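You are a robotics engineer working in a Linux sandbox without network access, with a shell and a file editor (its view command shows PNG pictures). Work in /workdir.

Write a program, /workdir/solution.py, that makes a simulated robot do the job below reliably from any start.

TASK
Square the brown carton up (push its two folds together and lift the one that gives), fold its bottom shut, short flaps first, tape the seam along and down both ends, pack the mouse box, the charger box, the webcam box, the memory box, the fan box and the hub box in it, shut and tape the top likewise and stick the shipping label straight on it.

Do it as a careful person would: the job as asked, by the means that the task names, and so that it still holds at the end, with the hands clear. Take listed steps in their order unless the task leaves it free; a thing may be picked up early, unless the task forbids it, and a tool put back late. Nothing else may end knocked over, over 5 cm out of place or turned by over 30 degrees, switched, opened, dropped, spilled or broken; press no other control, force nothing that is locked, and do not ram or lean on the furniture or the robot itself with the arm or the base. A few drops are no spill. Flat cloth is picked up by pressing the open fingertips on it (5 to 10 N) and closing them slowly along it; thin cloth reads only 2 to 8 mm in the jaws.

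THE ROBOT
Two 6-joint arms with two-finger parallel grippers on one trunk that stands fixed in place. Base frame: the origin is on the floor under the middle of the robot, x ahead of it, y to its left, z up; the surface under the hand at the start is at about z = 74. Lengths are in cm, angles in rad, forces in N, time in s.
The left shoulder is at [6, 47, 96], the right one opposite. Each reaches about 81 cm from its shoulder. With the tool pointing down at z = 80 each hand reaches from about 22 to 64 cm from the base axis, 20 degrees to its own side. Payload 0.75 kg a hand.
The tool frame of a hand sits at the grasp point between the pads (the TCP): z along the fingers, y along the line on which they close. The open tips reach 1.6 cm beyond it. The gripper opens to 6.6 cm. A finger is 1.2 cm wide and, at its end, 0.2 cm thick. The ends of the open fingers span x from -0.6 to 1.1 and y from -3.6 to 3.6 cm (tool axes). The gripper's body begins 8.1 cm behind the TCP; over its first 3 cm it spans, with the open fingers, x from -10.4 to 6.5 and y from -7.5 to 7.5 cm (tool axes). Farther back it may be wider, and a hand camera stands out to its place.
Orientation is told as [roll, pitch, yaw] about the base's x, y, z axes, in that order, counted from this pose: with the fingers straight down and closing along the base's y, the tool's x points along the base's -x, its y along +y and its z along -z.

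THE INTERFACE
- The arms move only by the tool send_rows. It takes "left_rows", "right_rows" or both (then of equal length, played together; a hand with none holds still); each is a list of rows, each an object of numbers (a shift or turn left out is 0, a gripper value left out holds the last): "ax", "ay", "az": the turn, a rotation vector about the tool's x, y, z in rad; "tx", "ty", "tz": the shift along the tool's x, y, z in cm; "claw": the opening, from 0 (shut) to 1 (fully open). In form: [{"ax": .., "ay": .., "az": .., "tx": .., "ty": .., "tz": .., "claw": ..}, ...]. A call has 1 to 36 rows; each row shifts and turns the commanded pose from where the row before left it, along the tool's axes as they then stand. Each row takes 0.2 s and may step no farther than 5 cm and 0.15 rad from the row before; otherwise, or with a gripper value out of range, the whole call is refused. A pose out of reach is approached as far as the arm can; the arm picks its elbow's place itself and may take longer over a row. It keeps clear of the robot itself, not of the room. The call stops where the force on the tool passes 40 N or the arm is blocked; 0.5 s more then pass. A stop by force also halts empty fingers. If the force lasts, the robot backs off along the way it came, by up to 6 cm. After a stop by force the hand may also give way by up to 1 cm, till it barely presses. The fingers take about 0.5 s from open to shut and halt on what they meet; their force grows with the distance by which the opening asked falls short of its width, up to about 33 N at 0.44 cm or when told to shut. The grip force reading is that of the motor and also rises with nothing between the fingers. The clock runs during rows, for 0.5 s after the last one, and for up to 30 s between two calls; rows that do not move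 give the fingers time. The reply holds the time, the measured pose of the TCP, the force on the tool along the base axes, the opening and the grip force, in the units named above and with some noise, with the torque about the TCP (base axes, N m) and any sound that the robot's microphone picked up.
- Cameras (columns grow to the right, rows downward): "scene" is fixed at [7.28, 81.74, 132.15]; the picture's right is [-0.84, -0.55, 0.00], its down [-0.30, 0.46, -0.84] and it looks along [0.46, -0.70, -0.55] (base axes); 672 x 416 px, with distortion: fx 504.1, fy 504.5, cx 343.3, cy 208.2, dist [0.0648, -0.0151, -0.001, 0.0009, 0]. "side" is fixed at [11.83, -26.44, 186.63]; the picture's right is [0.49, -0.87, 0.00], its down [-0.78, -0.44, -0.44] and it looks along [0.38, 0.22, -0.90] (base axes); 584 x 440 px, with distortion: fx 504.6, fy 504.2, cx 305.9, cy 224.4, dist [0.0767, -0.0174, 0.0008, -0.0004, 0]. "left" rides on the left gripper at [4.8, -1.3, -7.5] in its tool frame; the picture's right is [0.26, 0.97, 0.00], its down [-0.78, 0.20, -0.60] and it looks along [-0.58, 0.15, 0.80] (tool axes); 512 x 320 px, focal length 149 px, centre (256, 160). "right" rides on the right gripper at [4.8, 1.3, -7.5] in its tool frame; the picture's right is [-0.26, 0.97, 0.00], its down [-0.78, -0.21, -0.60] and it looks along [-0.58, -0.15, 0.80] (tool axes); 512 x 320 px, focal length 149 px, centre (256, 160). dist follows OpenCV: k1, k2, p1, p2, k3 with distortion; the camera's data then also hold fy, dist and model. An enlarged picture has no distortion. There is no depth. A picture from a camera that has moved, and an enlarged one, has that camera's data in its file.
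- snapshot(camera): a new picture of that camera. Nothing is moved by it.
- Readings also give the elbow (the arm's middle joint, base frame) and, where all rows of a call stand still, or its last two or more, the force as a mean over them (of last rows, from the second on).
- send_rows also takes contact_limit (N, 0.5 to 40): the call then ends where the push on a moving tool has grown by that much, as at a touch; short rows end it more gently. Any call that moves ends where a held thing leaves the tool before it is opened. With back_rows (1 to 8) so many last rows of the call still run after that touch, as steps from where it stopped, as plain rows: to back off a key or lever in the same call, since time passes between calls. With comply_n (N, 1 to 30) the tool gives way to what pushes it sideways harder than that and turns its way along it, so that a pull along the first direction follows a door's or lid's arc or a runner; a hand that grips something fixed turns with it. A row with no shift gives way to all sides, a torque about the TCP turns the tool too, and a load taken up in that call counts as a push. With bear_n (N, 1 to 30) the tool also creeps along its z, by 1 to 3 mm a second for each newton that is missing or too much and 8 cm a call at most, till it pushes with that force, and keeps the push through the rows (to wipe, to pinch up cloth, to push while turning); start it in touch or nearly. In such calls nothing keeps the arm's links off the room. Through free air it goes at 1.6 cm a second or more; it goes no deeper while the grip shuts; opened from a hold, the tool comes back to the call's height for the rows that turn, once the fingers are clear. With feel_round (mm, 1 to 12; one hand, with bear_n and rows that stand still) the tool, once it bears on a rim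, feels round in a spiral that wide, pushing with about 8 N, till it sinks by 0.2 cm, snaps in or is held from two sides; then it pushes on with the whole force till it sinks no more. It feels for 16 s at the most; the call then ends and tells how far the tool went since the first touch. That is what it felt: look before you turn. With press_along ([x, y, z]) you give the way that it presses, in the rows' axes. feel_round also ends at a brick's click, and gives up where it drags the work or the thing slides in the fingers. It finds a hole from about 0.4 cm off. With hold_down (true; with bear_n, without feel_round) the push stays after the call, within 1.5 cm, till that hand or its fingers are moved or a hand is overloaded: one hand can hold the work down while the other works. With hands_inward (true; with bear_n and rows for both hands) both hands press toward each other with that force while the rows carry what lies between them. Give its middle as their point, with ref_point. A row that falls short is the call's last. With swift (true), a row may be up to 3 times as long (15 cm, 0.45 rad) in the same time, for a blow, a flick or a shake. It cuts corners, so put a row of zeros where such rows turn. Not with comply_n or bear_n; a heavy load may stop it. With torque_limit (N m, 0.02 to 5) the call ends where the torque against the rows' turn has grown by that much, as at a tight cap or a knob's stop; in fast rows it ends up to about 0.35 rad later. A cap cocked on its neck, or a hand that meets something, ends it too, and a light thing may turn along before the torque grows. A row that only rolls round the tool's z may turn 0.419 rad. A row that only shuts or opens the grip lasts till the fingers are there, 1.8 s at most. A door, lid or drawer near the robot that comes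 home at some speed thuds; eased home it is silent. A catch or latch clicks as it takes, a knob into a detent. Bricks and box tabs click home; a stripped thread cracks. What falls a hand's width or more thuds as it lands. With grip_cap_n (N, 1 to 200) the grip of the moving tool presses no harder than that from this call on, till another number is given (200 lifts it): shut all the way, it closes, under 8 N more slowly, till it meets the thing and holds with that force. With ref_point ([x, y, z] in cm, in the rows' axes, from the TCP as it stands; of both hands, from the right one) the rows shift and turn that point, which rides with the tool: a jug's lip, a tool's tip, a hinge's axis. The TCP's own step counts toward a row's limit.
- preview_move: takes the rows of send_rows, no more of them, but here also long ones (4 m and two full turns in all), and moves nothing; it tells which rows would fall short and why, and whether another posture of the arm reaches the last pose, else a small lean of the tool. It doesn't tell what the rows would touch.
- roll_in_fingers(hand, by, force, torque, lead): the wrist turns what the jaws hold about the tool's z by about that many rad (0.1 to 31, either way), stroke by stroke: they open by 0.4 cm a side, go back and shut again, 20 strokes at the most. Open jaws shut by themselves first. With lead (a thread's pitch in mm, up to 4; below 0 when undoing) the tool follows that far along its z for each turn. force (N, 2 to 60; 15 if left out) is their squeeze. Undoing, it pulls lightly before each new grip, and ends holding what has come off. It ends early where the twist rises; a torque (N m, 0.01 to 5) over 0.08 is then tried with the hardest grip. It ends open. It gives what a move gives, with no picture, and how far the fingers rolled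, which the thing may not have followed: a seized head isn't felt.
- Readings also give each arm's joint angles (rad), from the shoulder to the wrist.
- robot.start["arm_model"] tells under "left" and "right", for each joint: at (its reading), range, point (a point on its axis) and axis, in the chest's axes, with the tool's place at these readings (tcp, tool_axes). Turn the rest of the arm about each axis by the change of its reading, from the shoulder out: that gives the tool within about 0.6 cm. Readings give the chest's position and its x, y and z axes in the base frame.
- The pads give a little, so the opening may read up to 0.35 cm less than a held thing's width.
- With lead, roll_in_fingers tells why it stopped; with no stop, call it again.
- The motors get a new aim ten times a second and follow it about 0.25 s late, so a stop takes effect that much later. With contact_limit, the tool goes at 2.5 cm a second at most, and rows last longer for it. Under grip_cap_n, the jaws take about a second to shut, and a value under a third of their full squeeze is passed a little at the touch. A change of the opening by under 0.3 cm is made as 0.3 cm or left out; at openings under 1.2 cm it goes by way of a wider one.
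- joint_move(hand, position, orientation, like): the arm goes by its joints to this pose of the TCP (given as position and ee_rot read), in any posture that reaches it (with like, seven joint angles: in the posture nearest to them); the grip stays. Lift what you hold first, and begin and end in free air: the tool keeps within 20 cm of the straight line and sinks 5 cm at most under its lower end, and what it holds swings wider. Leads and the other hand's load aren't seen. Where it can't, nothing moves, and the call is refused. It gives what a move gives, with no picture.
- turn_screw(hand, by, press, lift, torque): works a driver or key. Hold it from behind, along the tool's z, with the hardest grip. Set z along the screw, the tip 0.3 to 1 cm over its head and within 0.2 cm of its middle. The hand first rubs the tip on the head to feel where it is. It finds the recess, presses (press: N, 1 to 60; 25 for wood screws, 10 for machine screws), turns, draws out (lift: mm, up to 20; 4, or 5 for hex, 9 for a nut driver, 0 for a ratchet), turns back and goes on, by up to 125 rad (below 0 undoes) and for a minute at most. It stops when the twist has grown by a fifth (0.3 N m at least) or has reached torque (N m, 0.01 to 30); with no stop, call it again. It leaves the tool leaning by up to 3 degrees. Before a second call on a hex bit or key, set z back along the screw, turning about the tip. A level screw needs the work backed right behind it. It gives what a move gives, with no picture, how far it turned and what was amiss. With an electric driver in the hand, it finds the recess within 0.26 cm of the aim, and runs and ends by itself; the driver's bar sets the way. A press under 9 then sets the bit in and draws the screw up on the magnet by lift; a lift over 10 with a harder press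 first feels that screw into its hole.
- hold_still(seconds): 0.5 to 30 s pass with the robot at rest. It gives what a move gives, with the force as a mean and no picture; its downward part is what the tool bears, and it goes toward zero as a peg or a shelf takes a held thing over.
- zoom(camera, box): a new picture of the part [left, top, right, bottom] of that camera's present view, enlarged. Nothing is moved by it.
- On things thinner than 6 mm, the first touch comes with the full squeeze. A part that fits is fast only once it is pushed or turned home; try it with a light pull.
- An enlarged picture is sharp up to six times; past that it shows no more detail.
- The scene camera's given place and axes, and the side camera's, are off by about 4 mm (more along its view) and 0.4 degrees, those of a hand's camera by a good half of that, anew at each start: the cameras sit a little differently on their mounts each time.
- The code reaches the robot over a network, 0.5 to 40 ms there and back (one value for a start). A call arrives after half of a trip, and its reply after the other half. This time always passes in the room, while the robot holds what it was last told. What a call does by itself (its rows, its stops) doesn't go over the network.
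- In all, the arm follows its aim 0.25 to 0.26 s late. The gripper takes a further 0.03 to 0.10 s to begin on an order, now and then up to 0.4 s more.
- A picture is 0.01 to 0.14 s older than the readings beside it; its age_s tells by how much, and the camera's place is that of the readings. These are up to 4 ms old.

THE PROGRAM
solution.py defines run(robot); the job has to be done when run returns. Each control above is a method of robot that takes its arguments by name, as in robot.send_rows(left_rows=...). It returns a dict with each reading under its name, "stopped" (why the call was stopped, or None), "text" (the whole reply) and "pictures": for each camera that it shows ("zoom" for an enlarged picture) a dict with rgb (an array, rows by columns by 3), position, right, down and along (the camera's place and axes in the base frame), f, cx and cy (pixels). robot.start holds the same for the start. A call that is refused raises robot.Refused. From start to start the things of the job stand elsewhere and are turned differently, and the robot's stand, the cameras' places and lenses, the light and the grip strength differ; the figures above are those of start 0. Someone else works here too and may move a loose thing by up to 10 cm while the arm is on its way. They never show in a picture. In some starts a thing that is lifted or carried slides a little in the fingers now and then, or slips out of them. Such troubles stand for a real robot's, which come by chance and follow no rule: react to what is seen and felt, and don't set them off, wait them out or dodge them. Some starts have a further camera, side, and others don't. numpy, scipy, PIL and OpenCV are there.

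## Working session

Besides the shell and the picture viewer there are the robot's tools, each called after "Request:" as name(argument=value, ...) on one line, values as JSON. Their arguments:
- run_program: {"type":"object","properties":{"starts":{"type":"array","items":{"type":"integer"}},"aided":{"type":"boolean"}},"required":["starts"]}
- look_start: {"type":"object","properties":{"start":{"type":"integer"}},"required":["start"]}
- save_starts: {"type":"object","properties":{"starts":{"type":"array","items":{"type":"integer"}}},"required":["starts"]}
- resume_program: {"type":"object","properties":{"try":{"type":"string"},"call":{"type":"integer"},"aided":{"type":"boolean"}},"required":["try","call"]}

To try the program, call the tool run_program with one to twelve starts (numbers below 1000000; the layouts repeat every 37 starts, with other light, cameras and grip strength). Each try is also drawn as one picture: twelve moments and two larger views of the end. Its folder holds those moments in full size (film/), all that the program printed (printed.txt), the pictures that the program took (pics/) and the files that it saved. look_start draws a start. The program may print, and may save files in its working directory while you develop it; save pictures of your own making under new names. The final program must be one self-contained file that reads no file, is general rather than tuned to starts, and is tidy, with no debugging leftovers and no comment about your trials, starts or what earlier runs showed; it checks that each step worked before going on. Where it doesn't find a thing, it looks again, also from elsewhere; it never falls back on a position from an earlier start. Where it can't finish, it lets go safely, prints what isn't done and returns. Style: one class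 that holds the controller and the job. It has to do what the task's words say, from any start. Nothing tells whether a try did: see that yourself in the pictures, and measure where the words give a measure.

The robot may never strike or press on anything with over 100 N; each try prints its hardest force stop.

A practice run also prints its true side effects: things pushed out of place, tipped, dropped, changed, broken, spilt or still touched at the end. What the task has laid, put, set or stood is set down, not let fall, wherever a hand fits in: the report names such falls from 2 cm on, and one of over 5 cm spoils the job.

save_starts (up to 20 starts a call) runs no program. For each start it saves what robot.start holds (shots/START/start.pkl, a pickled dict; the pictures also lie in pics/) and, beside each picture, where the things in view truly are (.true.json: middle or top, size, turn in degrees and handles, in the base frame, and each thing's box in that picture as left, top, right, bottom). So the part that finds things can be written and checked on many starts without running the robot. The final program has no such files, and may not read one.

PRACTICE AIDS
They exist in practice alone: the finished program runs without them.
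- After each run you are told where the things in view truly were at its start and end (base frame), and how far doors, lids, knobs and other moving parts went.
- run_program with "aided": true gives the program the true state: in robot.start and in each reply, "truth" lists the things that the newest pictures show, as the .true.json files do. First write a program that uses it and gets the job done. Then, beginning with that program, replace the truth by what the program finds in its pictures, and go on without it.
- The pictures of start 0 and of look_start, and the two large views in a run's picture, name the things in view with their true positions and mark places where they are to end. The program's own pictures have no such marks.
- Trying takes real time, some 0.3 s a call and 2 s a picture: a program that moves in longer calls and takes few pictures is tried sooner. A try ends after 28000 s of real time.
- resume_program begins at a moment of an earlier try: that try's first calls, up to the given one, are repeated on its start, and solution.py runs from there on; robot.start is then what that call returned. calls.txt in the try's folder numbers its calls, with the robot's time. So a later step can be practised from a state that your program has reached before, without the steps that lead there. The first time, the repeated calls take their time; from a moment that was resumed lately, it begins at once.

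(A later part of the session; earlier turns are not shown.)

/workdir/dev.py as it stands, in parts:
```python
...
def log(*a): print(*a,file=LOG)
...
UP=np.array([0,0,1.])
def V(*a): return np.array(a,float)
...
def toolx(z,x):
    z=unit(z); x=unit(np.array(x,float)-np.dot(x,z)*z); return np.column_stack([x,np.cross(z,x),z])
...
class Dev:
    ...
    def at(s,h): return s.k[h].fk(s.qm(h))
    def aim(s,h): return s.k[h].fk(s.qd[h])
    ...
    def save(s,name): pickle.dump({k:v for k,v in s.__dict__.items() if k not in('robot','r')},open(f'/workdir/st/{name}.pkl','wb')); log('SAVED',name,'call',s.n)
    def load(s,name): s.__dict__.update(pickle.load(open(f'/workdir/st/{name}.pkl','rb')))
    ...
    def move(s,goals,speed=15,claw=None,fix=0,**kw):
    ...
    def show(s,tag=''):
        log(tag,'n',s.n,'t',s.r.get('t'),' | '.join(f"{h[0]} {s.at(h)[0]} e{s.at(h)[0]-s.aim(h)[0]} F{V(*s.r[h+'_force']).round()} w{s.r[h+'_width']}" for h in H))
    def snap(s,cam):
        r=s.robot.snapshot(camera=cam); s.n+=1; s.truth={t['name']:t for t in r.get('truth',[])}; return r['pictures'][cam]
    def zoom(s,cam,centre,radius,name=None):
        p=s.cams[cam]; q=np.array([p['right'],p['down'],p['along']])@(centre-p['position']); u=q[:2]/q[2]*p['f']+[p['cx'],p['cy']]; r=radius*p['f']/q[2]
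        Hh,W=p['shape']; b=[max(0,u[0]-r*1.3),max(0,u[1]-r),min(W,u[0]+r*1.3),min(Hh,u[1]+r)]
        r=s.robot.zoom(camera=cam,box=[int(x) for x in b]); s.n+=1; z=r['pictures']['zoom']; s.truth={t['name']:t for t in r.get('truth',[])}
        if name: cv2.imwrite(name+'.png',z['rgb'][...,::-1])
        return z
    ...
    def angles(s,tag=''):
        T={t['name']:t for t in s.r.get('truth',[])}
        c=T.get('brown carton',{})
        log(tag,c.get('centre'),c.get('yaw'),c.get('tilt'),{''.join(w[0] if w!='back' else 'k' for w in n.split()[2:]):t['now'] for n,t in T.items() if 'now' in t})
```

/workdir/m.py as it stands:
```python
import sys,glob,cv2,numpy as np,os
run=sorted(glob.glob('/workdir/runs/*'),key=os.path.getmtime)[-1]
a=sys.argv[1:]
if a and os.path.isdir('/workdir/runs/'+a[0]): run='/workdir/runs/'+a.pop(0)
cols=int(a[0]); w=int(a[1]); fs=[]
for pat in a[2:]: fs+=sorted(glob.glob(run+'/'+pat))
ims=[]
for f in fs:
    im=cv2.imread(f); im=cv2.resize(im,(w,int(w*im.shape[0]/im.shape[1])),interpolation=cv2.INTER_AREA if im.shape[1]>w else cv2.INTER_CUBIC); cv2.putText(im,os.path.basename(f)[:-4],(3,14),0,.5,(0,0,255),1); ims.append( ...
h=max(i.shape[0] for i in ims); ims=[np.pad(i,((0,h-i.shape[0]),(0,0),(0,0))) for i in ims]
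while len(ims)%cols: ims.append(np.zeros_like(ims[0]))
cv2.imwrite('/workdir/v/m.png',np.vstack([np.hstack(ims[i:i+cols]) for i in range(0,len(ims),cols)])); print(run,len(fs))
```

View /workdir/v/m.png

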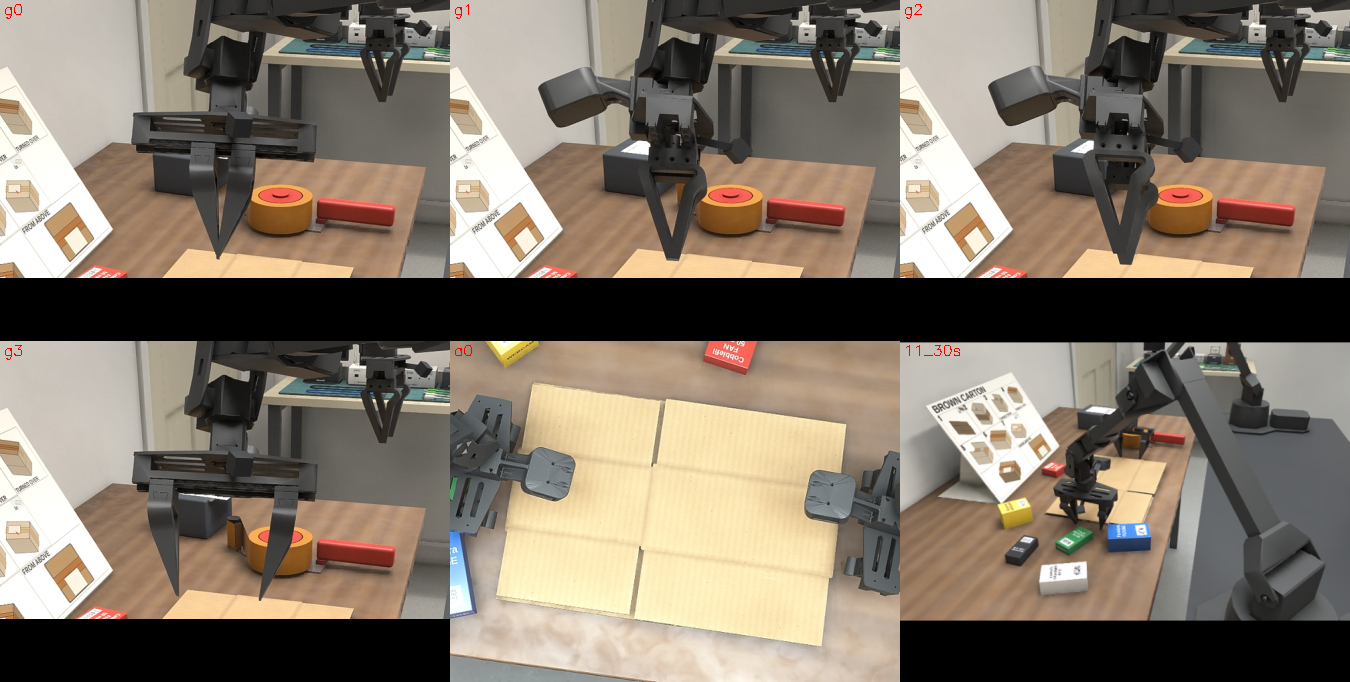

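```bash
cd /workdir; cat > gg.py <<'E'
import pickle,numpy as np,cv2
o=[]
for i,ax in((1,0),(0,1)):
    z,(P,R)=pickle.load(open(f'runs/008_start4/g{i}.pkl','rb'))
    s=26; a=np.arange(-12*s,12*s)/s; b=np.arange(-22*s,3*s)/s
    A,B=np.meshgrid(a,b); X=P+A[...,None]*R[:,ax]+B[...,None]*R[:,2]
    q=(X-z['position'])@np.array([z['right'],z['down'],z['along']]).T
    im=cv2.remap(z['rgb'],(q[...,0]/q[...,2]*z['f']+z['cx']).astype('f4'),(q[...,1]/q[...,2]*z['f']+z['cy']).astype('f4'),cv2.INTER_CUBIC)
    im=(255*(im/255.)**.6).astype('u1')
    for k in range(-12,12,2): cv2.line(im,((k+12)*s,0),((k+12)*s,999),(255,0,0) if k==0 else (0,160,255),1); cv2.putText(im,str(k),((k+12)*s+2,12),0,.4,(255,0,0))
    for k in range(-22,3,2): cv2.line(im,(0,(k+22)*s),(999,(k+22)*s),(255,0,0) if k==0 else (0,160,255),1); cv2.putText(im,str(k),(2,(k+22)*s-2),0,.4,(255,0,0))
    o.append(im)
cv2.imwrite('v/m.png',np.hstack(o)[...,::-1])
E
python3 gg.py
```

```text
(no output)
```

View /workdir/v/m.png

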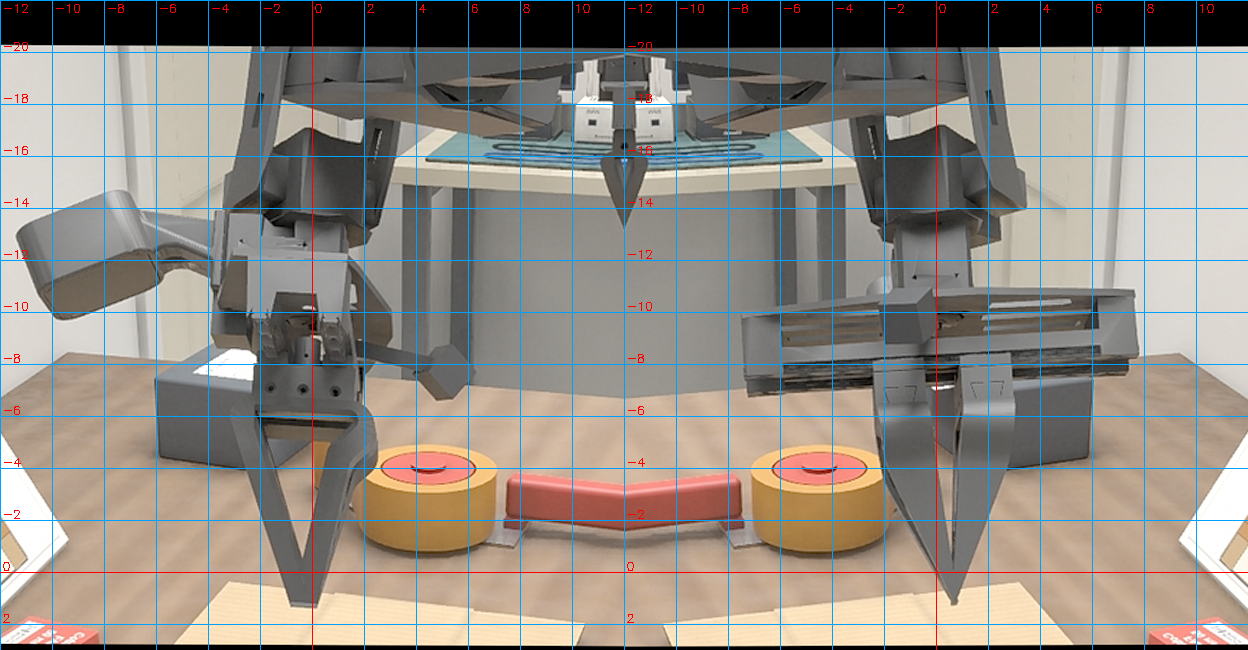

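```bash
cd /workdir; cat > solution.py <<'E'
import sys; sys.path.insert(0,'/workdir')
from dev import *
def run(robot):
    d=Dev(robot); d.load('a'); c,u,v=d.c,d.u,d.v
    def hand(sg,uu,z,tilt):
        zz=-UP*np.cos(tilt)+sg*u*np.sin(tilt); return c+u*uu+UP*z-zz*1.6, toolx(zz,-sg*u)
    def ph(n):
        d.zoom('scene',c+u*5+UP*6,16,n)
    d.move({L:hand(1,-12.0,.6,.35),Rt:hand(-1,28.0,.3,.55)}); d.show(); d.angles()
    for uu in (27,26.3,25.6):
        d.move({Rt:hand(-1,uu,.3,.55)},speed=4); d.show(uu); d.angles()
    ph('a0')
    for i,a in enumerate((10,20,35,50,65,80)):
        a=np.radians(a); d.move({L:hand(1,-12.0,.6,max(.35,a*.7)),Rt:hand(-1,9.8+16*np.cos(a),.3+14*np.sin(a),.55+a*.4)},speed=5); d.show(np.degrees(a)); d.angles()
        if i%2: ph(f'a{i}')
    d.save('b')
E
```

```text
(no output)
```

Request:
resume_program(try="runs/008_start4", call=26, aided=true)

```text
start 4: the program ran to its end; ended at 42 s after 14 calls; force stops 0; side effects: parcel memory is still touched; picture: runs/009_start4/film.png
truly, at the start (base frame, cm): brown carton middle [44.5, 1.3, 74.2], turned -91.0 degrees; mouse box middle [33.2, 18.3, 75.9], turned -71.0 degrees; brown carton inside top [40.0, 1.3, 82.3], turned -91.0 degrees; charger box middle [42.4, 34.0, 75.7], turned -69.0 degrees; webcam box middle [63.4, 16.1, 76.3], turned -46.0 degrees; memory box middle [45.3, 21.3, 75.0], turned 156.0 degrees; fan box middle [65.4, -11.1, 75.2], turned 79.0 degrees; hub box middle [55.2, 27.7, 75.2], turned -3.0 degrees; shipping label middle [64.2, -56.7, 81.5], turned -97.0 degrees; brown carton back bottom flap middle [35.2, -14.6, 75.1], turned to 0.0 degrees (shut 90.0, open 0.0); brown carton back wall middle [44.3, -14.7, 75.1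], turned to 178.0 degrees (shut 90.0, open 0.0); brown carton front bottom flap middle [35.3, 1.4, 74.2], turned to 0.0 degrees (shut 90.0, open 0.0); brown carton left bottom flap middle [35.8, 4.4, 74.8], turned to 0.0 degrees (shut 90.0, open 0.0); brown carton left wall middle [44.5, 4.3, 74.8], turned to 2.0 degrees (shut 90.0, open 0.0); brown carton back top flap middle [53.4, -14.8, 75.1], turned to 0.0 degrees (shut 90.0, open 0.0); brown carton left top flap middle [53.3, 4.2, 74.8], turned to 0.0 degrees (shut 90.0, open 0.0)
truly, at the end (base frame, cm): mouse box middle [33.2, 18.3, 75.9], turned -71.0 degrees; brown carton inside top [40.1, 1.7, 82.3], turned -92.0 degrees; charger box middle [42.4, 34.0, 75.7], turned -69.0 degrees; webcam box middle [63.4, 16.1, 76.3], turned -46.0 degrees; memory box middle [45.4, 21.1, 75.0], turned 156.0 degrees; fan box middle [65.4, -11.1, 75.2], turned 79.0 degrees; hub box middle [55.2, 27.7, 75.2], turned -3.0 degrees; shipping label middle [64.2, -56.7, 81.5], turned -97.0 degrees; brown carton left wall middle [44.7, 4.6, 74.8], turned to 2.0 degrees (shut 90.0, open 0.0); brown carton left bottom flap middle [35.9, 4.9, 74.8], turned to 0.0 degrees (shut 90.0, open 0.0); brown carton left top flap middle [53.4, 4.3, 74.8], turned to 0.0 degrees (shut 90.0, open 0.0); brown carton front bottom flap middle [35.4, 1.9, 74.2], turned to 0.0 degrees (shut 90.0, open 0.0); brown carton back wall middle [44.0, -14.4, 75.1], turned to 178.0 degrees (shut 90.0, open 0.0); brown carton front top flap middle [53.7, 1.3, 74.2], turned to 0.0 degrees (shut 90.0, open 0.0); brown carton back top flap middle [53.1, -14.7, 75.1], turned to 0.0 degrees (shut 90.0, open 0.0); brown carton back bottom flap middle [34.9, -14.1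, 75.1], turned to 0.0 degrees (shut 90.0, open 0.0)
truly, parts that move: brown carton back bottom flap turns from 90 (shut) to 0 (open) degrees: 0 at the start, 0 to 0 on the way, 0 at the end; brown carton back wall turns from 90 (shut) to 0 (open) degrees: 178 at the start, 178 to 178 on the way, 178 at the end; brown carton front bottom flap turns from 90 (shut) to 0 (open) degrees: 0 at the start, 0 to 0 on the way, 0 at the end; brown carton left bottom flap turns from 90 (shut) to 0 (open) degrees: 0 at the start, 0 to 0 on the way, 0 at the end; brown carton left wall turns from 90 (shut) to 0 (open) degrees: 2 at the start, 2 to 2 on the way, 2 at the end; brown carton back top flap turns from 90 (shut) to 0 (open) degrees: 0 at the start, 0 to 0 on the way, 0 at the end; brown carton left top flap turns from 90 (shut) to 0 (open) degrees: 0 at the start, 0 to 0 on the way, 0 at the end; brown carton front top flap turns from 90 (shut) to 0 (open) degrees: 0 at the start, 0 to 0 on the way, 0 at the end
```

```bash
cd /workdir; ./lg; python3 m.py 2 560 'a?.png'
```

```text
 n 27 t 31.6 l [44.93 14.08 76.42] e[0.21 0.24 0.32] F[ 6. -2.  1.] w6.6 | r [ 43.78 -27.31  75.73] e[-0.22  0.23  0.07] F[1. 1. 1.] w6.6
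 [44.5, 1.3, 74.2] -91.0 0 {'lw': 2.0, 'lbf': 0.0, 'ltf': 0.0, 'kw': 178.0, 'fbf': 0.0, 'ktf': 0.0}
27 n 28 t 32.5 l [44.89 14.01 76.41] e[0.17 0.16 0.31] F[ 6. -4. -1.] w6.6 | r [ 44.09 -26.4   75.84] e[0.07 0.14 0.17] F[-5. -2.  2.] w6.6
 [44.5, 1.4, 74.2] -91.0 0 {'lw': 2.0, 'kw': 178.0, 'lbf': 0.0, 'ltf': 0.0, 'ktf': 0.0, 'fbf': 0.0}
26.3 n 29 t 33.2 l [44.83 14.05 76.36] e[0.11 0.2  0.25] F[ 5. -3. -2.] w6.6 | r [ 44.18 -25.64  75.91] e[0.15 0.19 0.25] F[-5. -3.  3.] w6.6
 [44.7, 2.0, 74.2] -92.0 0 {'lw': 2.0, 'lbf': 0.0, 'kw': 178.0, 'ltf': 0.0, 'ktf': 0.0, 'fbf': 0.0, 'ftf': 0.0}
25.6 n 30 t 34.0 l [44.89 14.13 76.36] e[0.17 0.28 0.25] F[ 4. -0. -1.] w6.6 | r [ 44.34 -25.4   75.86] e[ 0.3  -0.26  0.2 ] F[-6. -8.  6.] w6.6
 [44.8, 2.2, 74.2] -92.0 0 {'lw': 2.0, 'lbf': 0.0, 'kw': 178.0, 'ltf': 0.0, 'ktf': 0.0, 'fbf': 0.0, 'ftf': 0.0}
10.0 n 32 t 35.4 l [44.89 14.13 76.36] e[0.17 0.28 0.25] F[ 4. -1. -2.] w6.6 | r [ 43.59 -24.93  77.71] e[-0.45  0.25 -0.33] F[ 4.  1. -4.] w6.6
 [44.7, 2.2, 74.2] -92.0 0 {'lw': 2.0, 'lbf': 0.0, 'kw': 178.0, 'ltf': 0.0, 'ktf': 0.0, 'fbf': 0.0, 'ftf': 0.0}
20.0 n 33 t 36.6 l [44.86 14.15 76.4 ] e[0.14 0.3  0.3 ] F[ 4. -2. -2.] w6.6 | r [ 43.72 -24.31  80.05] e[-0.33  0.24 -0.27] F[ 4.  2. -4.] w6.6
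 [44.7, 2.2, 74.2] -92.0 0 {'lw': 2.0, 'lbf': 0.0, 'kw': 178.0, 'ltf': 0.0, 'fbf': 0.0, 'ktf': 0.0, 'ftf': 0.0}
35.0 n 35 t 38.0 l [44.9  14.08 76.47] e[0.18 0.12 0.41] F[ 5. -2.  1.] w6.6 | r [ 43.63 -22.7   83.21] e[-0.45  0.05 -0.24] F[-1. -0. -4.] w6.6
 [44.6, 1.8, 74.2] -92.0 0 {'lw': 2.0, 'lbf': 0.0, 'kw': 178.0, 'ltf': 0.0, 'fbf': 0.0, 'ktf': 0.0, 'ftf': 0.0}
50.0 n 36 t 39.3 l [44.88 14.13 76.56] e[ 0.15 -0.09  0.65] F[-0. -0.  3.] w6.6 | r [ 44.08 -20.01  85.88] e[-0.05  0.02 -0.14] F[-1. -1. -4.] w6.6
 [44.6, 1.6, 74.2] -92.0 0 {'lw': 2.0, 'lbf': 0.0, 'ltf': 0.0, 'kw': 178.0, 'fbf': 0.0, 'ktf': 0.0, 'ftf': 0.0}
65.0 n 38 t 40.7 l [45.1  14.53 76.45] e[0.37 0.09 0.73] F[2. 2. 6.] w6.6 | r [ 44.16 -16.55  88.  ] e[-0.03  0.06  0.15] F[-6. -2.  2.] w6.6
 [44.6, 1.6, 74.2] -92.0 0 {'lw': 2.0, 'lbf': 0.0, 'ltf': 0.0, 'kw': 178.0, 'fbf': 0.0, 'ktf': 0.0, 'ftf': 0.0}
80.0 n 39 t 42.4 l [45.34 14.46 77.03] e[ 0.61 -0.16  1.54] F[-1.  3. 15.] w6.6 | r [ 44.21 -12.73  89.07] e[-0.05 -0.03  0.27] F[-5. -2.  2.] w6.6
 [44.6, 1.6, 74.2] -92.0 0 {'lw': 2.0, 'lbf': 0.0, 'ltf': 0.0, 'fbf': 0.0, 'kw': 178.0, 'ftf': 0.0, 'ktf': 0.0}
SAVED b call 40
/workdir/runs/009_start4 4
```

View /workdir/v/m.png

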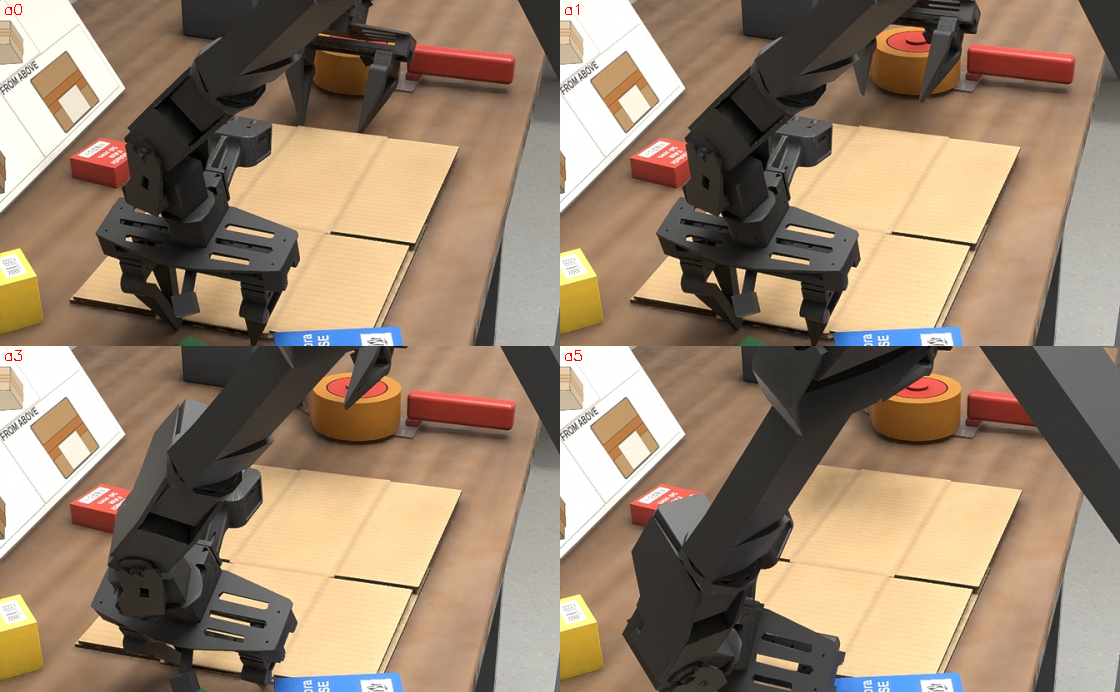

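```bash
cd /workdir; cat >> dev.py <<'E'
    def brief(s,tag=''):
        T={t['name']:t for t in s.r.get('truth',[])}
        c=T.get('brown carton',{})
        log(tag,'n',s.n,' | '.join(f"{h[0]} e{(s.at(h)[0]-s.aim(h)[0]).round(1)} F{V(*s.r[h+'_force']).round().astype(int)}" for h in H),c.get('centre'),c.get('yaw'),c.get('tilt'),' '.join(''.join(w[0] if w!='back' else 'k' for w in n.split()[2:])+'=%.0f'%t['now'] for n,t in sorted(T.items()) if 'now' in t))
E
cat > solution.py <<'E'
import sys; sys.path.insert(0,'/workdir')
from dev import *
def run(robot):
    d=Dev(robot); d.load('a'); c,u,v=d.c,d.u,d.v
    def hand(sg,uu,z,tilt):
        zz=-UP*np.cos(tilt)+sg*u*np.sin(tilt); return c+u*uu+UP*z-zz*1.6, toolx(zz,-sg*u)
    def ph(n):
        d.zoom('scene',c+u*5+UP*6,20,n)
    d.move({L:hand(1,-12.0,.6,.35),Rt:hand(-1,28.0,.3,.55)}); d.brief()
    for uu in (26,25.3,24.6):
        d.move({Rt:hand(-1,uu,.3,.55),L:hand(1,-11.5,.6,.35)},speed=4); d.brief(uu)
    ph('a0')
    for i,a in enumerate((3,6,10,15,20,35,50,65)):
        a=np.radians(a); d.move({L:hand(1,-11.5,.6,max(.35,a*.6)),Rt:hand(-1,8.6+16*np.cos(a),.3+13*np.sin(a),.55+a*.4)},speed=3); d.brief(np.degrees(a).round())
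        if i in(2,5,7): ph(f'a{i}')
    d.save('b')
E
```

```text
(no output)
```

Request:
resume_program(try="runs/008_start4", call=26, aided=true)

```text
start 4: the program ran to its end; ended at 45 s after 16 calls; force stops 0; side effects: parcel left is still touched; picture: runs/010_start4/film.png
truly, at the start (base frame, cm): brown carton middle [44.5, 1.3, 74.2], turned -91.0 degrees; mouse box middle [33.2, 18.3, 75.9], turned -71.0 degrees; brown carton inside top [40.0, 1.3, 82.3], turned -91.0 degrees; charger box middle [42.4, 34.0, 75.7], turned -69.0 degrees; webcam box middle [63.4, 16.1, 76.3], turned -46.0 degrees; memory box middle [45.3, 21.3, 75.0], turned 156.0 degrees; fan box middle [65.4, -11.1, 75.2], turned 79.0 degrees; hub box middle [55.2, 27.7, 75.2], turned -3.0 degrees; shipping label middle [64.2, -56.7, 81.5], turned -97.0 degrees; brown carton back bottom flap middle [35.2, -14.6, 75.1], turned to 0.0 degrees (shut 90.0, open 0.0); brown carton back wall middle [44.3, -14.7, 75.1], turned to 178.0 degrees (shut 90.0, open 0.0); brown carton front bottom flap middle [35.3, 1.4, 74.2], turned to 0.0 degrees (shut 90.0, open 0.0); brown carton left bottom flap middle [35.8, 4.4, 74.8], turned to 0.0 degrees (shut 90.0, open 0.0); brown carton left wall middle [44.5, 4.3, 74.8], turned to 2.0 degrees (shut 90.0, open 0.0); brown carton back top flap middle [53.4, -14.8, 75.1], turned to 0.0 degrees (shut 90.0, open 0.0); brown carton left top flap middle [53.3, 4.2, 74.8], turned to 0.0 degrees (shut 90.0, open 0.0)
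truly, at the end (base frame, cm): brown carton middle [44.8, 1.9, 74.2], turned -90.0 degrees; mouse box middle [33.2, 18.3, 75.9], turned -71.0 degrees; brown carton inside top [40.3, 1.9, 82.3], turned -90.0 degrees; charger box middle [42.4, 34.0, 75.7], turned -69.0 degrees; webcam box middle [63.4, 16.1, 76.3], turned -46.0 degrees; memory box middle [45.3, 21.3, 75.0], turned 156.0 degrees; fan box middle [65.4, -11.1, 75.2], turned 79.0 degrees; hub box middle [55.2, 27.7, 75.2], turned -3.0 degrees; shipping label middle [64.2, -56.7, 81.5], turned -97.0 degrees; brown carton left wall middle [44.8, 4.9, 74.8], turned to 2.0 degrees (shut 90.0, open 0.0); brown carton left bottom flap middle [36.0, 4.9, 74.8], turned to 0.0 degrees (shut 90.0, open 0.0); brown carton left top flap middle [53.5, 4.9, 74.8], turned to 0.0 degrees (shut 90.0, open 0.0); brown carton back wall middle [44.8, -14.1, 75.1], turned to 178.0 degrees (shut 90.0, open 0.0); brown carton front bottom flap middle [35.6, 1.8, 74.2], turned to 0.1 degrees (shut 90.0, open 0.0); brown carton front top flap middle [53.9, 1.9, 74.2], turned to 0.0 degrees (shut 90.0, open 0.0); brown carton back top flap middle [53.9, -14.1, 75.1], turned to 0.0 degrees (shut 90.0, open 0.0)
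truly, parts that move: brown carton back bottom flap turns from 90 (shut) to 0 (open) degrees: 0 at the start, 0 to 0 on the way, 0 at the end; brown carton back wall turns from 90 (shut) to 0 (open) degrees: 178 at the start, 178 to 178 on the way, 178 at the end; brown carton front bottom flap turns from 90 (shut) to 0 (open) degrees: 0 at the start, 0 to 0.1 on the way, 0.1 at the end; brown carton left bottom flap turns from 90 (shut) to 0 (open) degrees: 0 at the start, 0 to 0 on the way, 0 at the end; brown carton left wall turns from 90 (shut) to 0 (open) degrees: 2 at the start, 2 to 2 on the way, 2 at the end; brown carton back top flap turns from 90 (shut) to 0 (open) degrees: 0 at the start, 0 to 0 on the way, 0 at the end; brown carton left top flap turns from 90 (shut) to 0 (open) degrees: 0 at the start, 0 to 0 on the way, 0 at the end; brown carton right wall turns from 90 (shut) to 0 (open) degrees: 2 at the start, 2 to 2 on the way, 2 at the end
```

```bash
cd /workdir; ./lg; python3 m.py 2 500 'a?.png'
```

```text
 n 27 l e[0.2 0.2 0.3] F[ 6 -4 -2] | r e[-0.3  0.3  0.1] F[1 1 1] [44.5, 1.3, 74.2] -91.0 0 kw=178 lbf=0 ltf=0 lw=2 rbf=-0 rw=2
26 n 28 l e[0.4 0.  0.7] F[-5  4  2] | r e[ 0.1 -0.2 -0. ] F[-5 -4  2] [44.8, 2.0, 74.2] -92.0 0 kw=178 fbf=0 lbf=0 ltf=0 lw=2 rbf=-0 rw=2
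25.3 n 29 l e[0.4 0.1 0.7] F[-5  8  3] | r e[ 0.3 -0.6  0. ] F[ -5 -10   2] [44.9, 2.3, 74.2] -91.0 0 kw=178 fbf=0 lbf=0 ltf=0 lw=2 rbf=-0 rw=2
24.6 n 30 l e[0.5 0.3 0.7] F[-5 11  6] | r e[ 0.6 -1.  -0. ] F[ -5 -13   3] [45.0, 2.6, 74.2] -91.0 0 kw=178 fbf=0 lbf=0 ltf=0 lw=2 rbf=-0 rw=2
3.0 n 32 l e[0.5 0.4 0.7] F[-5 10  6] | r e[-0.1 -0.9 -0.6] F[ 5 -9 -4] [45.1, 2.7, 74.2] -91.0 0 kw=178 fbf=0 lbf=0 ltf=0 lw=2 rbf=-0 rw=2
6.0 n 33 l e[0.4 0.1 0.8] F[-3  3  3] | r e[-0.3 -0.1 -0.4] F[ 5  1 -5] [45.0, 2.4, 74.2] -91.0 0 kw=178 fbf=0 lbf=0 ltf=0 lw=2 rbf=-0 rw=2
10.0 n 34 l e[ 0.3 -0.   0.8] F[-4  3  1] | r e[-0.4  0.2 -0.3] F[ 5  3 -4] [45.0, 2.3, 74.2] -91.0 0 kw=178 fbf=0 lbf=0 ltf=0 lw=2 rbf=-0 rw=2
15.0 n 36 l e[ 0.4 -0.1  0.9] F[-4  3  2] | r e[-0.3  0.1 -0.3] F[ 5  2 -4] [45.0, 2.3, 74.2] -91.0 0 kw=178 fbf=0 lbf=0 ltf=0 lw=2 rbf=-0 rw=2
20.0 n 37 l e[ 0.4 -0.2  0.9] F[-2  3  2] | r e[-0.5  0.1 -0.4] F[ 4  2 -4] [45.0, 2.3, 74.2] -91.0 0 kw=178 fbf=0 lbf=0 ltf=0 lw=2 rbf=-0 rw=2
35.0 n 38 l e[ 0.4 -0.3  0.9] F[ 3 -3  4] | r e[-0.5  0.  -0.4] F[-1  0 -3] [45.0, 2.3, 74.2] -91.0 0 kw=178 fbf=0 lbf=0 ltf=0 lw=2 rbf=-0 rw=2
50.0 n 40 l e[0.7 0.1 1. ] F[6 0 4] | r e[-0.   0.  -0.2] F[-1 -1 -4] [45.0, 2.3, 74.2] -91.0 0 kw=178 fbf=0 ftf=0 lbf=0 ltf=0 lw=2 rw=2
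65.0 n 41 l e[ 0.7 -0.   1.2] F[2 1 8] | r e[-0.1  0.1  0.1] F[-5 -3  2] [44.8, 1.9, 74.2] -90.0 0 kw=178 fbf=0 ftf=0 lbf=0 ltf=0 lw=2 rw=2
SAVED b call 42
/workdir/runs/010_start4 4
```

View /workdir/v/m.png

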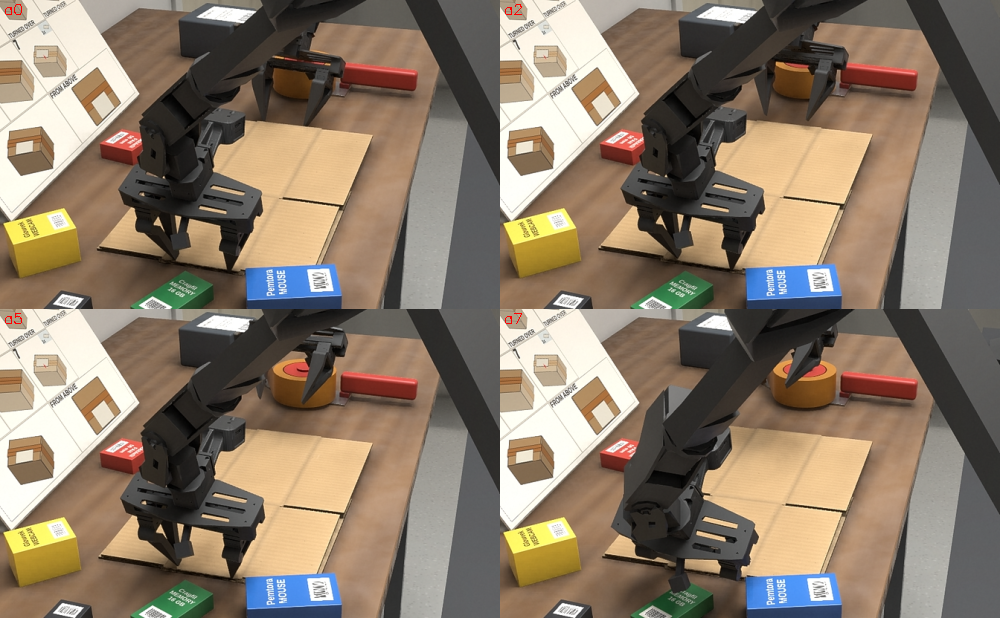

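```bash
cd /workdir; cat > solution.py <<'E'
import sys; sys.path.insert(0,'/workdir')
from dev import *
def run(robot):
    d=Dev(robot); d.load('a'); c,u,v=d.c,d.u,d.v
    def hand(sg,uu,z,tilt):
        zz=-UP*np.cos(tilt)+sg*u*np.sin(tilt); return c+u*uu+UP*z-zz*1.6, toolx(zz,-sg*u)
    def ph(n):
        d.zoom('scene',c+u*27+UP*2,5,n+'r'); d.zoom('scene',c-u*11+UP*2,5,n+'l')
        for h in H: cv2.imwrite(n+'c'+h[0]+'.png',d.snap(h)['rgb'][...,::-1])
    d.move({L:hand(1,-12.0,.2,.35),Rt:hand(-1,28.0,.1,.55)}); d.brief()
    for uu in (26,25,24,23,22):
        d.move({Rt:hand(-1,uu,.1,.55),L:hand(1,-11.5+(26-uu)*.5,.1,.35)},speed=4); d.brief(uu)
        if uu==25: ph('a0')
    ph('a1')
    d.save('b')
E
```

```text
(no output)
```

Request:
resume_program(try="runs/008_start4", call=26, aided=true)

```text
start 4: the program ran to its end; ended at 37 s after 14 calls; force stops 1, the hardest at 40 N; side effects: parcel right is still touched; parcel left is still touched; picture: runs/011_start4/film.png
truly, at the start (base frame, cm): brown carton middle [44.5, 1.3, 74.2], turned -91.0 degrees; mouse box middle [33.2, 18.3, 75.9], turned -71.0 degrees; brown carton inside top [40.0, 1.3, 82.3], turned -91.0 degrees; charger box middle [42.4, 34.0, 75.7], turned -69.0 degrees; webcam box middle [63.4, 16.1, 76.3], turned -46.0 degrees; memory box middle [45.3, 21.3, 75.0], turned 156.0 degrees; fan box middle [65.4, -11.1, 75.2], turned 79.0 degrees; hub box middle [55.2, 27.7, 75.2], turned -3.0 degrees; shipping label middle [64.2, -56.7, 81.5], turned -97.0 degrees; brown carton back bottom flap middle [35.2, -14.6, 75.1], turned to 0.0 degrees (shut 90.0, open 0.0); brown carton back wall middle [44.3, -14.7, 75.1], turned to 178.0 degrees (shut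 90.0, open 0.0); brown carton front bottom flap middle [35.3, 1.4, 74.2], turned to 0.0 degrees (shut 90.0, open 0.0); brown carton left bottom flap middle [35.8, 4.4, 74.8], turned to 0.0 degrees (shut 90.0, open 0.0); brown carton left wall middle [44.5, 4.3, 74.8], turned to 2.0 degrees (shut 90.0, open 0.0); brown carton back top flap middle [53.4, -14.8, 75.1], turned to 0.0 degrees (shut 90.0, open 0.0); brown carton left top flap middle [53.3, 4.2, 74.8], turned to 0.0 degrees (shut 90.0, open 0.0)
truly, at the end (base frame, cm): brown carton middle [45.7, 2.3, 74.2], turned -94.0 degrees; mouse box middle [33.2, 18.3, 75.9], turned -71.0 degrees; brown carton inside top [41.2, 2.6, 82.4], turned -94.0 degrees; charger box middle [42.4, 34.0, 75.7], turned -69.0 degrees; webcam box middle [63.4, 16.1, 76.3], turned -46.0 degrees; memory box middle [45.3, 21.3, 75.0], turned 156.0 degrees; fan box middle [65.4, -11.1, 75.2], turned 79.0 degrees; hub box middle [55.2, 27.7, 75.2], turned -3.0 degrees; shipping label middle [64.2, -56.7, 81.5], turned -97.0 degrees; brown carton left wall middle [45.9, 5.4, 74.8], turned to 2.0 degrees (shut 90.0, open 0.0); brown carton right wall middle [44.5, -16.6, 74.5], turned to 2.0 degrees (shut 90.0, open 0.0); brown carton right top flap middle [53.2, -17.2, 74.5], turned to 0.0 degrees (shut 90.0, open 0.0); brown carton left bottom flap middle [37.1, 5.9, 74.8], turned to 0.0 degrees (shut 90.0, open 0.0); brown carton left top flap middle [54.6, 4.8, 74.8], turned to 0.0 degrees (shut 90.0, open 0.0); brown carton back wall middle [44.7, -13.6, 75.1], turned to 178.0 degrees (shut 90.0, open 0.0); brown carton back top flap middle [53.8, -14.2, 75.1], turned to 0.0 degrees (shut 90.0, open 0.0)
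truly, parts that move: brown carton back bottom flap turns from 90 (shut) to 0 (open) degrees: 0 at the start, 0 to 0 on the way, 0 at the end; brown carton back wall turns from 90 (shut) to 0 (open) degrees: 178 at the start, 178 to 178 on the way, 178 at the end; brown carton front bottom flap turns from 90 (shut) to 0 (open) degrees: 0 at the start, 0 to 0 on the way, 0 at the end; brown carton left bottom flap turns from 90 (shut) to 0 (open) degrees: 0 at the start, 0 to 0 on the way, 0 at the end; brown carton left wall turns from 90 (shut) to 0 (open) degrees: 2 at the start, 2 to 2 on the way, 2 at the end; brown carton back top flap turns from 90 (shut) to 0 (open) degrees: 0 at the start, 0 to 0 on the way, 0 at the end; brown carton left top flap turns from 90 (shut) to 0 (open) degrees: 0 at the start, 0 to 0 on the way, 0 at the end; brown carton right wall turns from 90 (shut) to 0 (open) degrees: 2 at the start, 2 to 2 on the way, 2 at the end
```

```bash
cd /workdir; ./lg; python3 m.py 4 340 'a0*.png' 'a1*.png'
```

```text
 n 27 l e[0.3 0.2 0.7] F[ 5 -2  0] | r e[-0.3  0.3  0.1] F[1 1 1] [44.5, 1.3, 74.2] -91.0 0 kw=178 lbf=0 ltf=0 lw=2 rbf=-0 rw=2
26 n 28 l e[0.5 0.  1. ] F[-7  8  8] | r e[ 0.3 -0.3  0.1] F[-6 -8  2] [44.5, 1.8, 74.2] -92.0 0 ktf=0 kw=178 lbf=0 ltf=0 lw=2 rbf=-0 rw=2
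25 n 29 l e[0.8 0.6 1. ] F[-8 15  9] | r e[ 0.7 -1.2  0.1] F[ -5 -16   6] [44.7, 1.8, 74.2] -93.0 0 ktf=0 kw=178 lbf=0 ltf=0 lw=2 rbf=-0 rw=2
24 n 34 l e[1.  1.2 1. ] F[-10  22  13] | r e[ 1.  -2.1  0.1] F[ -8 -25   8] [44.8, 2.0, 74.2] -93.0 0 ktf=0 kw=178 lbf=0 ltf=0 lw=2 rtf=-0 rw=2
23 n 35 l e[1.5 1.9 0.9] F[-11  28  15] | r e[ 1.2 -2.8  0.1] F[-10 -30  12] [45.3, 2.3, 74.2] -94.0 0 ktf=0 kw=178 lbf=0 ltf=0 lw=2 rtf=0 rw=2
STOP 36 stopped in row 2 (right hand): the force on the tool passed its limit at 40 N (the readings are from after the stop); the commanded pose is now the measured one
22 n 36 l e[0. 0. 0.] F[-2  3  5] | r e[0. 0. 0.] F[-3 -2  0] [45.7, 2.4, 74.2] -94.0 0 ktf=0 kw=178 lbf=0 ltf=0 lw=2 rtf=0 rw=2
SAVED b call 40
/workdir/runs/011_start4 8
```

View /workdir/v/m.png

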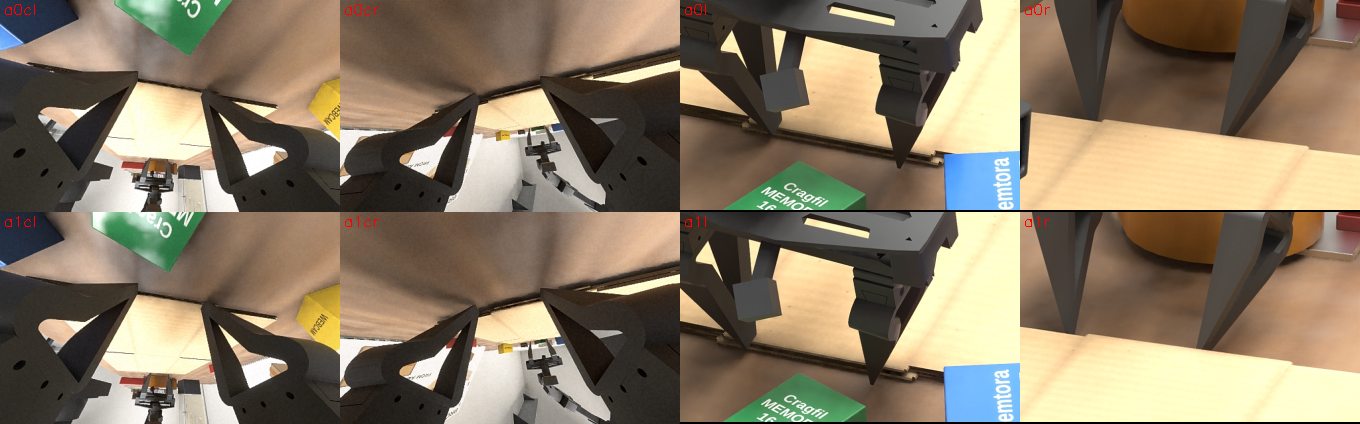

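```bash
cd /workdir; cat > solution.py <<'E'
import sys; sys.path.insert(0,'/workdir')
from dev import *
def run(robot):
    d=Dev(robot); d.load('a'); c,u,v=d.c,d.u,d.v
    def hand(sg,uu,z,tilt):
        zz=-UP*np.cos(tilt)+sg*u*np.sin(tilt); return c+u*uu+UP*z-zz*1.6, toolx(zz,-sg*u)
    def ph(n):
        d.zoom('scene',c+u*27+UP*2,5,n+'r')
        r=robot.zoom(camera='right',box=[170,80,350,190]); d.n+=1; cv2.imwrite(n+'c.png',r['pictures']['zoom']['rgb'][...,::-1]); d.snap('scene')
    d.move({L:hand(1,-12.0,.2,.35),Rt:hand(-1,28.0,.1,.55)}); d.brief()
    d.move({Rt:hand(-1,25,.1,.55),L:hand(1,-11.,.1,.35)},speed=4); d.brief()
    for i,z in enumerate((.3,.6,.9,1.2,1.5,1.8,2.2,2.8,3.5)):
        d.move({Rt:hand(-1,25-z*.15,z,.55)},speed=2); d.brief(z); log([(t['centre'],t['now']) for t in d.r['truth'] if t['name'].endswith('back wall')])
        if i in(1,3,5): ph(f'a{i}')
    d.save('b')
E
```

```text
(no output)
```

Request:
resume_program(try="runs/008_start4", call=26, aided=true)

```text
start 4: the program ran to its end; ended at 41 s after 20 calls; force stops 0; side effects: parcel right is still touched; parcel back is still touched; parcel left is still touched; picture: runs/012_start4/film.png
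truly, at the start (base frame, cm): brown carton middle [44.5, 1.3, 74.2], turned -91.0 degrees; mouse box middle [33.2, 18.3, 75.9], turned -71.0 degrees; brown carton inside top [40.0, 1.3, 82.3], turned -91.0 degrees; charger box middle [42.4, 34.0, 75.7], turned -69.0 degrees; webcam box middle [63.4, 16.1, 76.3], turned -46.0 degrees; memory box middle [45.3, 21.3, 75.0], turned 156.0 degrees; fan box middle [65.4, -11.1, 75.2], turned 79.0 degrees; hub box middle [55.2, 27.7, 75.2], turned -3.0 degrees; shipping label middle [64.2, -56.7, 81.5], turned -97.0 degrees; brown carton back bottom flap middle [35.2, -14.6, 75.1], turned to 0.0 degrees (shut 90.0, open 0.0); brown carton back wall middle [44.3, -14.7, 75.1], turned to 178.0 degrees (shut 90.0, open 0.0); brown carton front bottom flap middle [35.3, 1.4, 74.2], turned to 0.0 degrees (shut 90.0, open 0.0); brown carton left bottom flap middle [35.8, 4.4, 74.8], turned to 0.0 degrees (shut 90.0, open 0.0); brown carton left wall middle [44.5, 4.3, 74.8], turned to 2.0 degrees (shut 90.0, open 0.0); brown carton back top flap middle [53.4, -14.8, 75.1], turned to 0.0 degrees (shut 90.0, open 0.0); brown carton left top flap middle [53.3, 4.2, 74.8], turned to 0.0 degrees (shut 90.0, open 0.0)
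truly, at the end (base frame, cm): brown carton middle [44.8, 2.0, 75.0], turned -93.0 degrees; mouse box middle [33.2, 18.3, 75.9], turned -71.0 degrees; brown carton inside top [40.4, 2.8, 83.1], turned -93.0 degrees; charger box middle [42.4, 34.0, 75.7], turned -69.0 degrees; webcam box middle [63.4, 16.1, 76.3], turned -46.0 degrees; memory box middle [45.3, 21.3, 75.0], turned 156.0 degrees; fan box middle [65.4, -11.1, 75.2], turned 79.0 degrees; hub box middle [55.2, 27.7, 75.2], turned -3.0 degrees; shipping label middle [64.2, -56.7, 81.5], turned -97.0 degrees; brown carton left wall middle [44.9, 5.0, 75.4], turned to 2.0 degrees (shut 90.0, open 0.0); brown carton right wall middle [43.8, -16.9, 76.7], turned to 2.0 degrees (shut 90.0, open 0.0); brown carton right top flap middle [52.5, -17.4, 76.7], turned to -0.0 degrees (shut 90.0, open 0.0); brown carton left bottom flap middle [36.2, 5.5, 75.4], turned to 0.0 degrees (shut 90.0, open 0.0); brown carton left top flap middle [53.7, 4.6, 75.4], turned to 0.0 degrees (shut 90.0, open 0.0); brown carton back wall middle [44.0, -13.9, 77.1], turned to 178.0 degrees (shut 90.0, open 0.0); brown carton back top flap middle [53.1, -14.3, 77.1], turned to 0.0 degrees (shut 90.0, open 0.0)
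truly, parts that move: brown carton back bottom flap turns from 90 (shut) to 0 (open) degrees: 0 at the start, 0 to 0 on the way, 0 at the end; brown carton back wall turns from 90 (shut) to 0 (open) degrees: 178 at the start, 178 to 178 on the way, 178 at the end; brown carton front bottom flap turns from 90 (shut) to 0 (open) degrees: 0 at the start, 0 to 0 on the way, 0 at the end; brown carton left bottom flap turns from 90 (shut) to 0 (open) degrees: 0 at the start, 0 to 0 on the way, 0 at the end; brown carton left wall turns from 90 (shut) to 0 (open) degrees: 2 at the start, 2 to 2 on the way, 2 at the end; brown carton back top flap turns from 90 (shut) to 0 (open) degrees: 0 at the start, 0 to 0 on the way, 0 at the end; brown carton left top flap turns from 90 (shut) to 0 (open) degrees: 0 at the start, 0 to 0 on the way, 0 at the end; brown carton right wall turns from 90 (shut) to 0 (open) degrees: 2 at the start, 2 to 2 on the way, 2 at the end
```

```bash
cd /workdir; ./lg; python3 m.py 3 400 'a?r.png' 'a?c.png'
```

```text
 n 27 l e[0.3 0.1 0.8] F[ 5 -3 -1] | r e[-0.2  0.3  0.1] F[1 1 1] [44.5, 1.3, 74.2] -91.0 0 kw=178 lbf=0 ltf=0 lw=2 rbf=-0 rw=2
 n 28 l e[0.7 0.5 1.1] F[-8 13 11] | r e[ 0.7 -1.3  0.1] F[ -6 -16   5] [44.6, 1.8, 74.2] -93.0 0 ktf=0 kw=178 lbf=0 ltf=0 lw=2 rbf=-0 rw=2
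0.3 n 29 l e[0.7 0.5 1.1] F[-8 14 10] | r e[ 0.6 -1.3 -0.1] F[ -4 -15   2] [44.6, 1.8, 74.2] -93.0 0 ktf=0 kw=178 lbf=0 ltf=0 lw=2 rbf=-0 rw=2
[([43.8, -14.2, 75.1], 178.0)]
0.6 n 30 l e[0.8 0.5 1. ] F[-8 14 10] | r e[ 0.6 -1.4 -0.4] F[  2 -13  -4] [44.6, 1.8, 74.2] -93.0 0 ktf=0 kw=178 lbf=0 ltf=0 lw=2 rbf=-0 rw=2
[([43.8, -14.2, 75.1], 178.0)]
0.9 n 34 l e[0.8 0.5 1. ] F[-7 14 10] | r e[ 0.5 -1.4 -0.6] F[  2 -14  -5] [44.6, 1.8, 74.2] -93.0 0 ktf=0 kw=178 lbf=0 ltf=0 lw=2 rtf=-0 rw=2
[([43.8, -14.1, 75.3], 178.0)]
1.2 n 35 l e[0.8 0.5 1.1] F[-6 13  9] | r e[ 0.5 -1.3 -0.6] F[  2 -14  -6] [44.6, 1.8, 74.3] -93.0 1 ktf=0 kw=178 lbf=0 ltf=0 lw=2 rtf=-0 rw=2
[([43.8, -14.1, 75.4], 178.0)]
1.5 n 39 l e[0.9 0.6 1. ] F[-6 15 10] | r e[ 0.6 -1.4 -0.6] F[  2 -13  -5] [44.7, 1.9, 74.4] -93.0 1 ktf=0 kw=178 lbf=0 ltf=0 lw=2 rtf=-0 rw=2
[([43.9, -14.1, 75.7], 178.0)]
1.8 n 40 l e[0.9 0.6 1. ] F[-6 14  9] | r e[ 0.6 -1.4 -0.5] F[  3 -15  -5] [44.7, 1.9, 74.5] -93.0 2 ktf=0 kw=178 lbf=0 ltf=0 lw=2 rtf=-0 rw=2
[([43.9, -14.0, 75.9], 178.0)]
2.2 n 44 l e[0.9 0.6 1. ] F[-6 14 11] | r e[ 0.6 -1.4 -0.5] F[  3 -14  -4] [44.7, 1.9, 74.6] -93.0 2 ktf=0 kw=178 lbf=0 ltf=0 lw=2 rtf=-0 rw=2
[([43.9, -14.0, 76.2], 178.0)]
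2.8 n 45 l e[1.  0.6 1.1] F[-6 14 10] | r e[ 0.6 -1.4 -0.6] F[  0 -15  -4] [44.8, 1.9, 74.8] -93.0 3 ktf=0 kw=178 lbf=0 ltf=0 lw=2 rtf=-0 rw=2
[([43.9, -13.9, 76.6], 178.0)]
3.5 n 46 l e[1.  0.7 1.1] F[-5 15 11] | r e[ 0.5 -1.5 -0.6] F[ -2 -16  -4] [44.8, 2.0, 75.0] -93.0 4 ktf=0 kw=178 lbf=0 ltf=0 lw=2 rtf=-0 rw=2
[([44.0, -13.9, 77.1], 178.0)]
SAVED b call 46
/workdir/runs/012_start4 6
```

View /workdir/v/m.png

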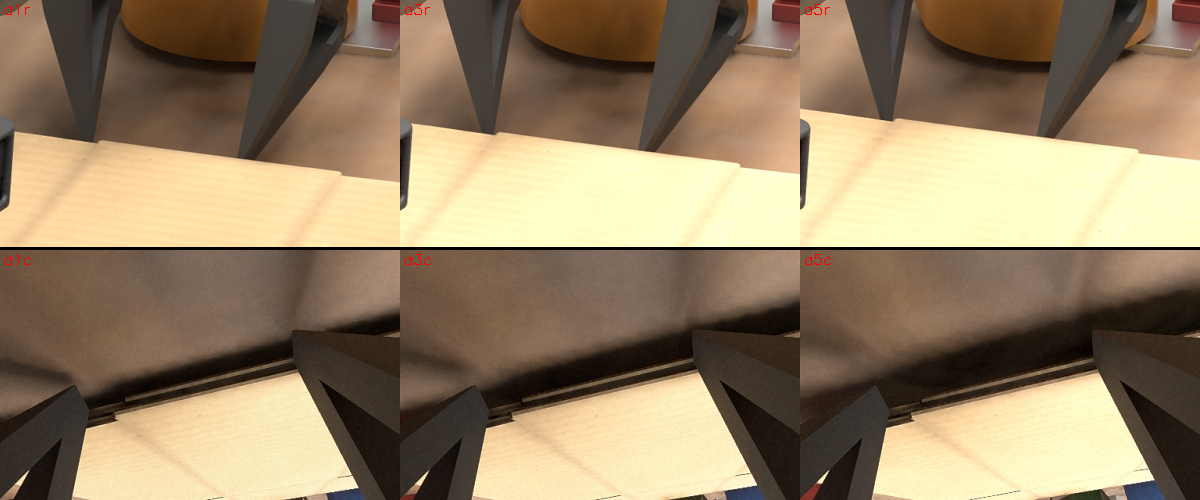

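```bash
cd /workdir; cat > solution.py <<'E'
import sys; sys.path.insert(0,'/workdir')
from dev import *
def run(robot):
    d=Dev(robot); d.load('b'); c,u,v=d.c,d.u,d.v
    def hand(sg,uu,z,tilt):
        zz=-UP*np.cos(tilt)+sg*u*np.sin(tilt); return c+u*uu+UP*z-zz*1.6, toolx(zz,-sg*u)
    for i,uu in enumerate((24,23.5,23,22.5,22,21.5,21)):
        d.move({Rt:hand(-1,uu,3.5+i*.2,.55)},speed=2); d.brief(uu)
    d.zoom('scene',c+u*5+UP*6,20,'a0')
    d.save('c')
E
```

```text
(no output)
```

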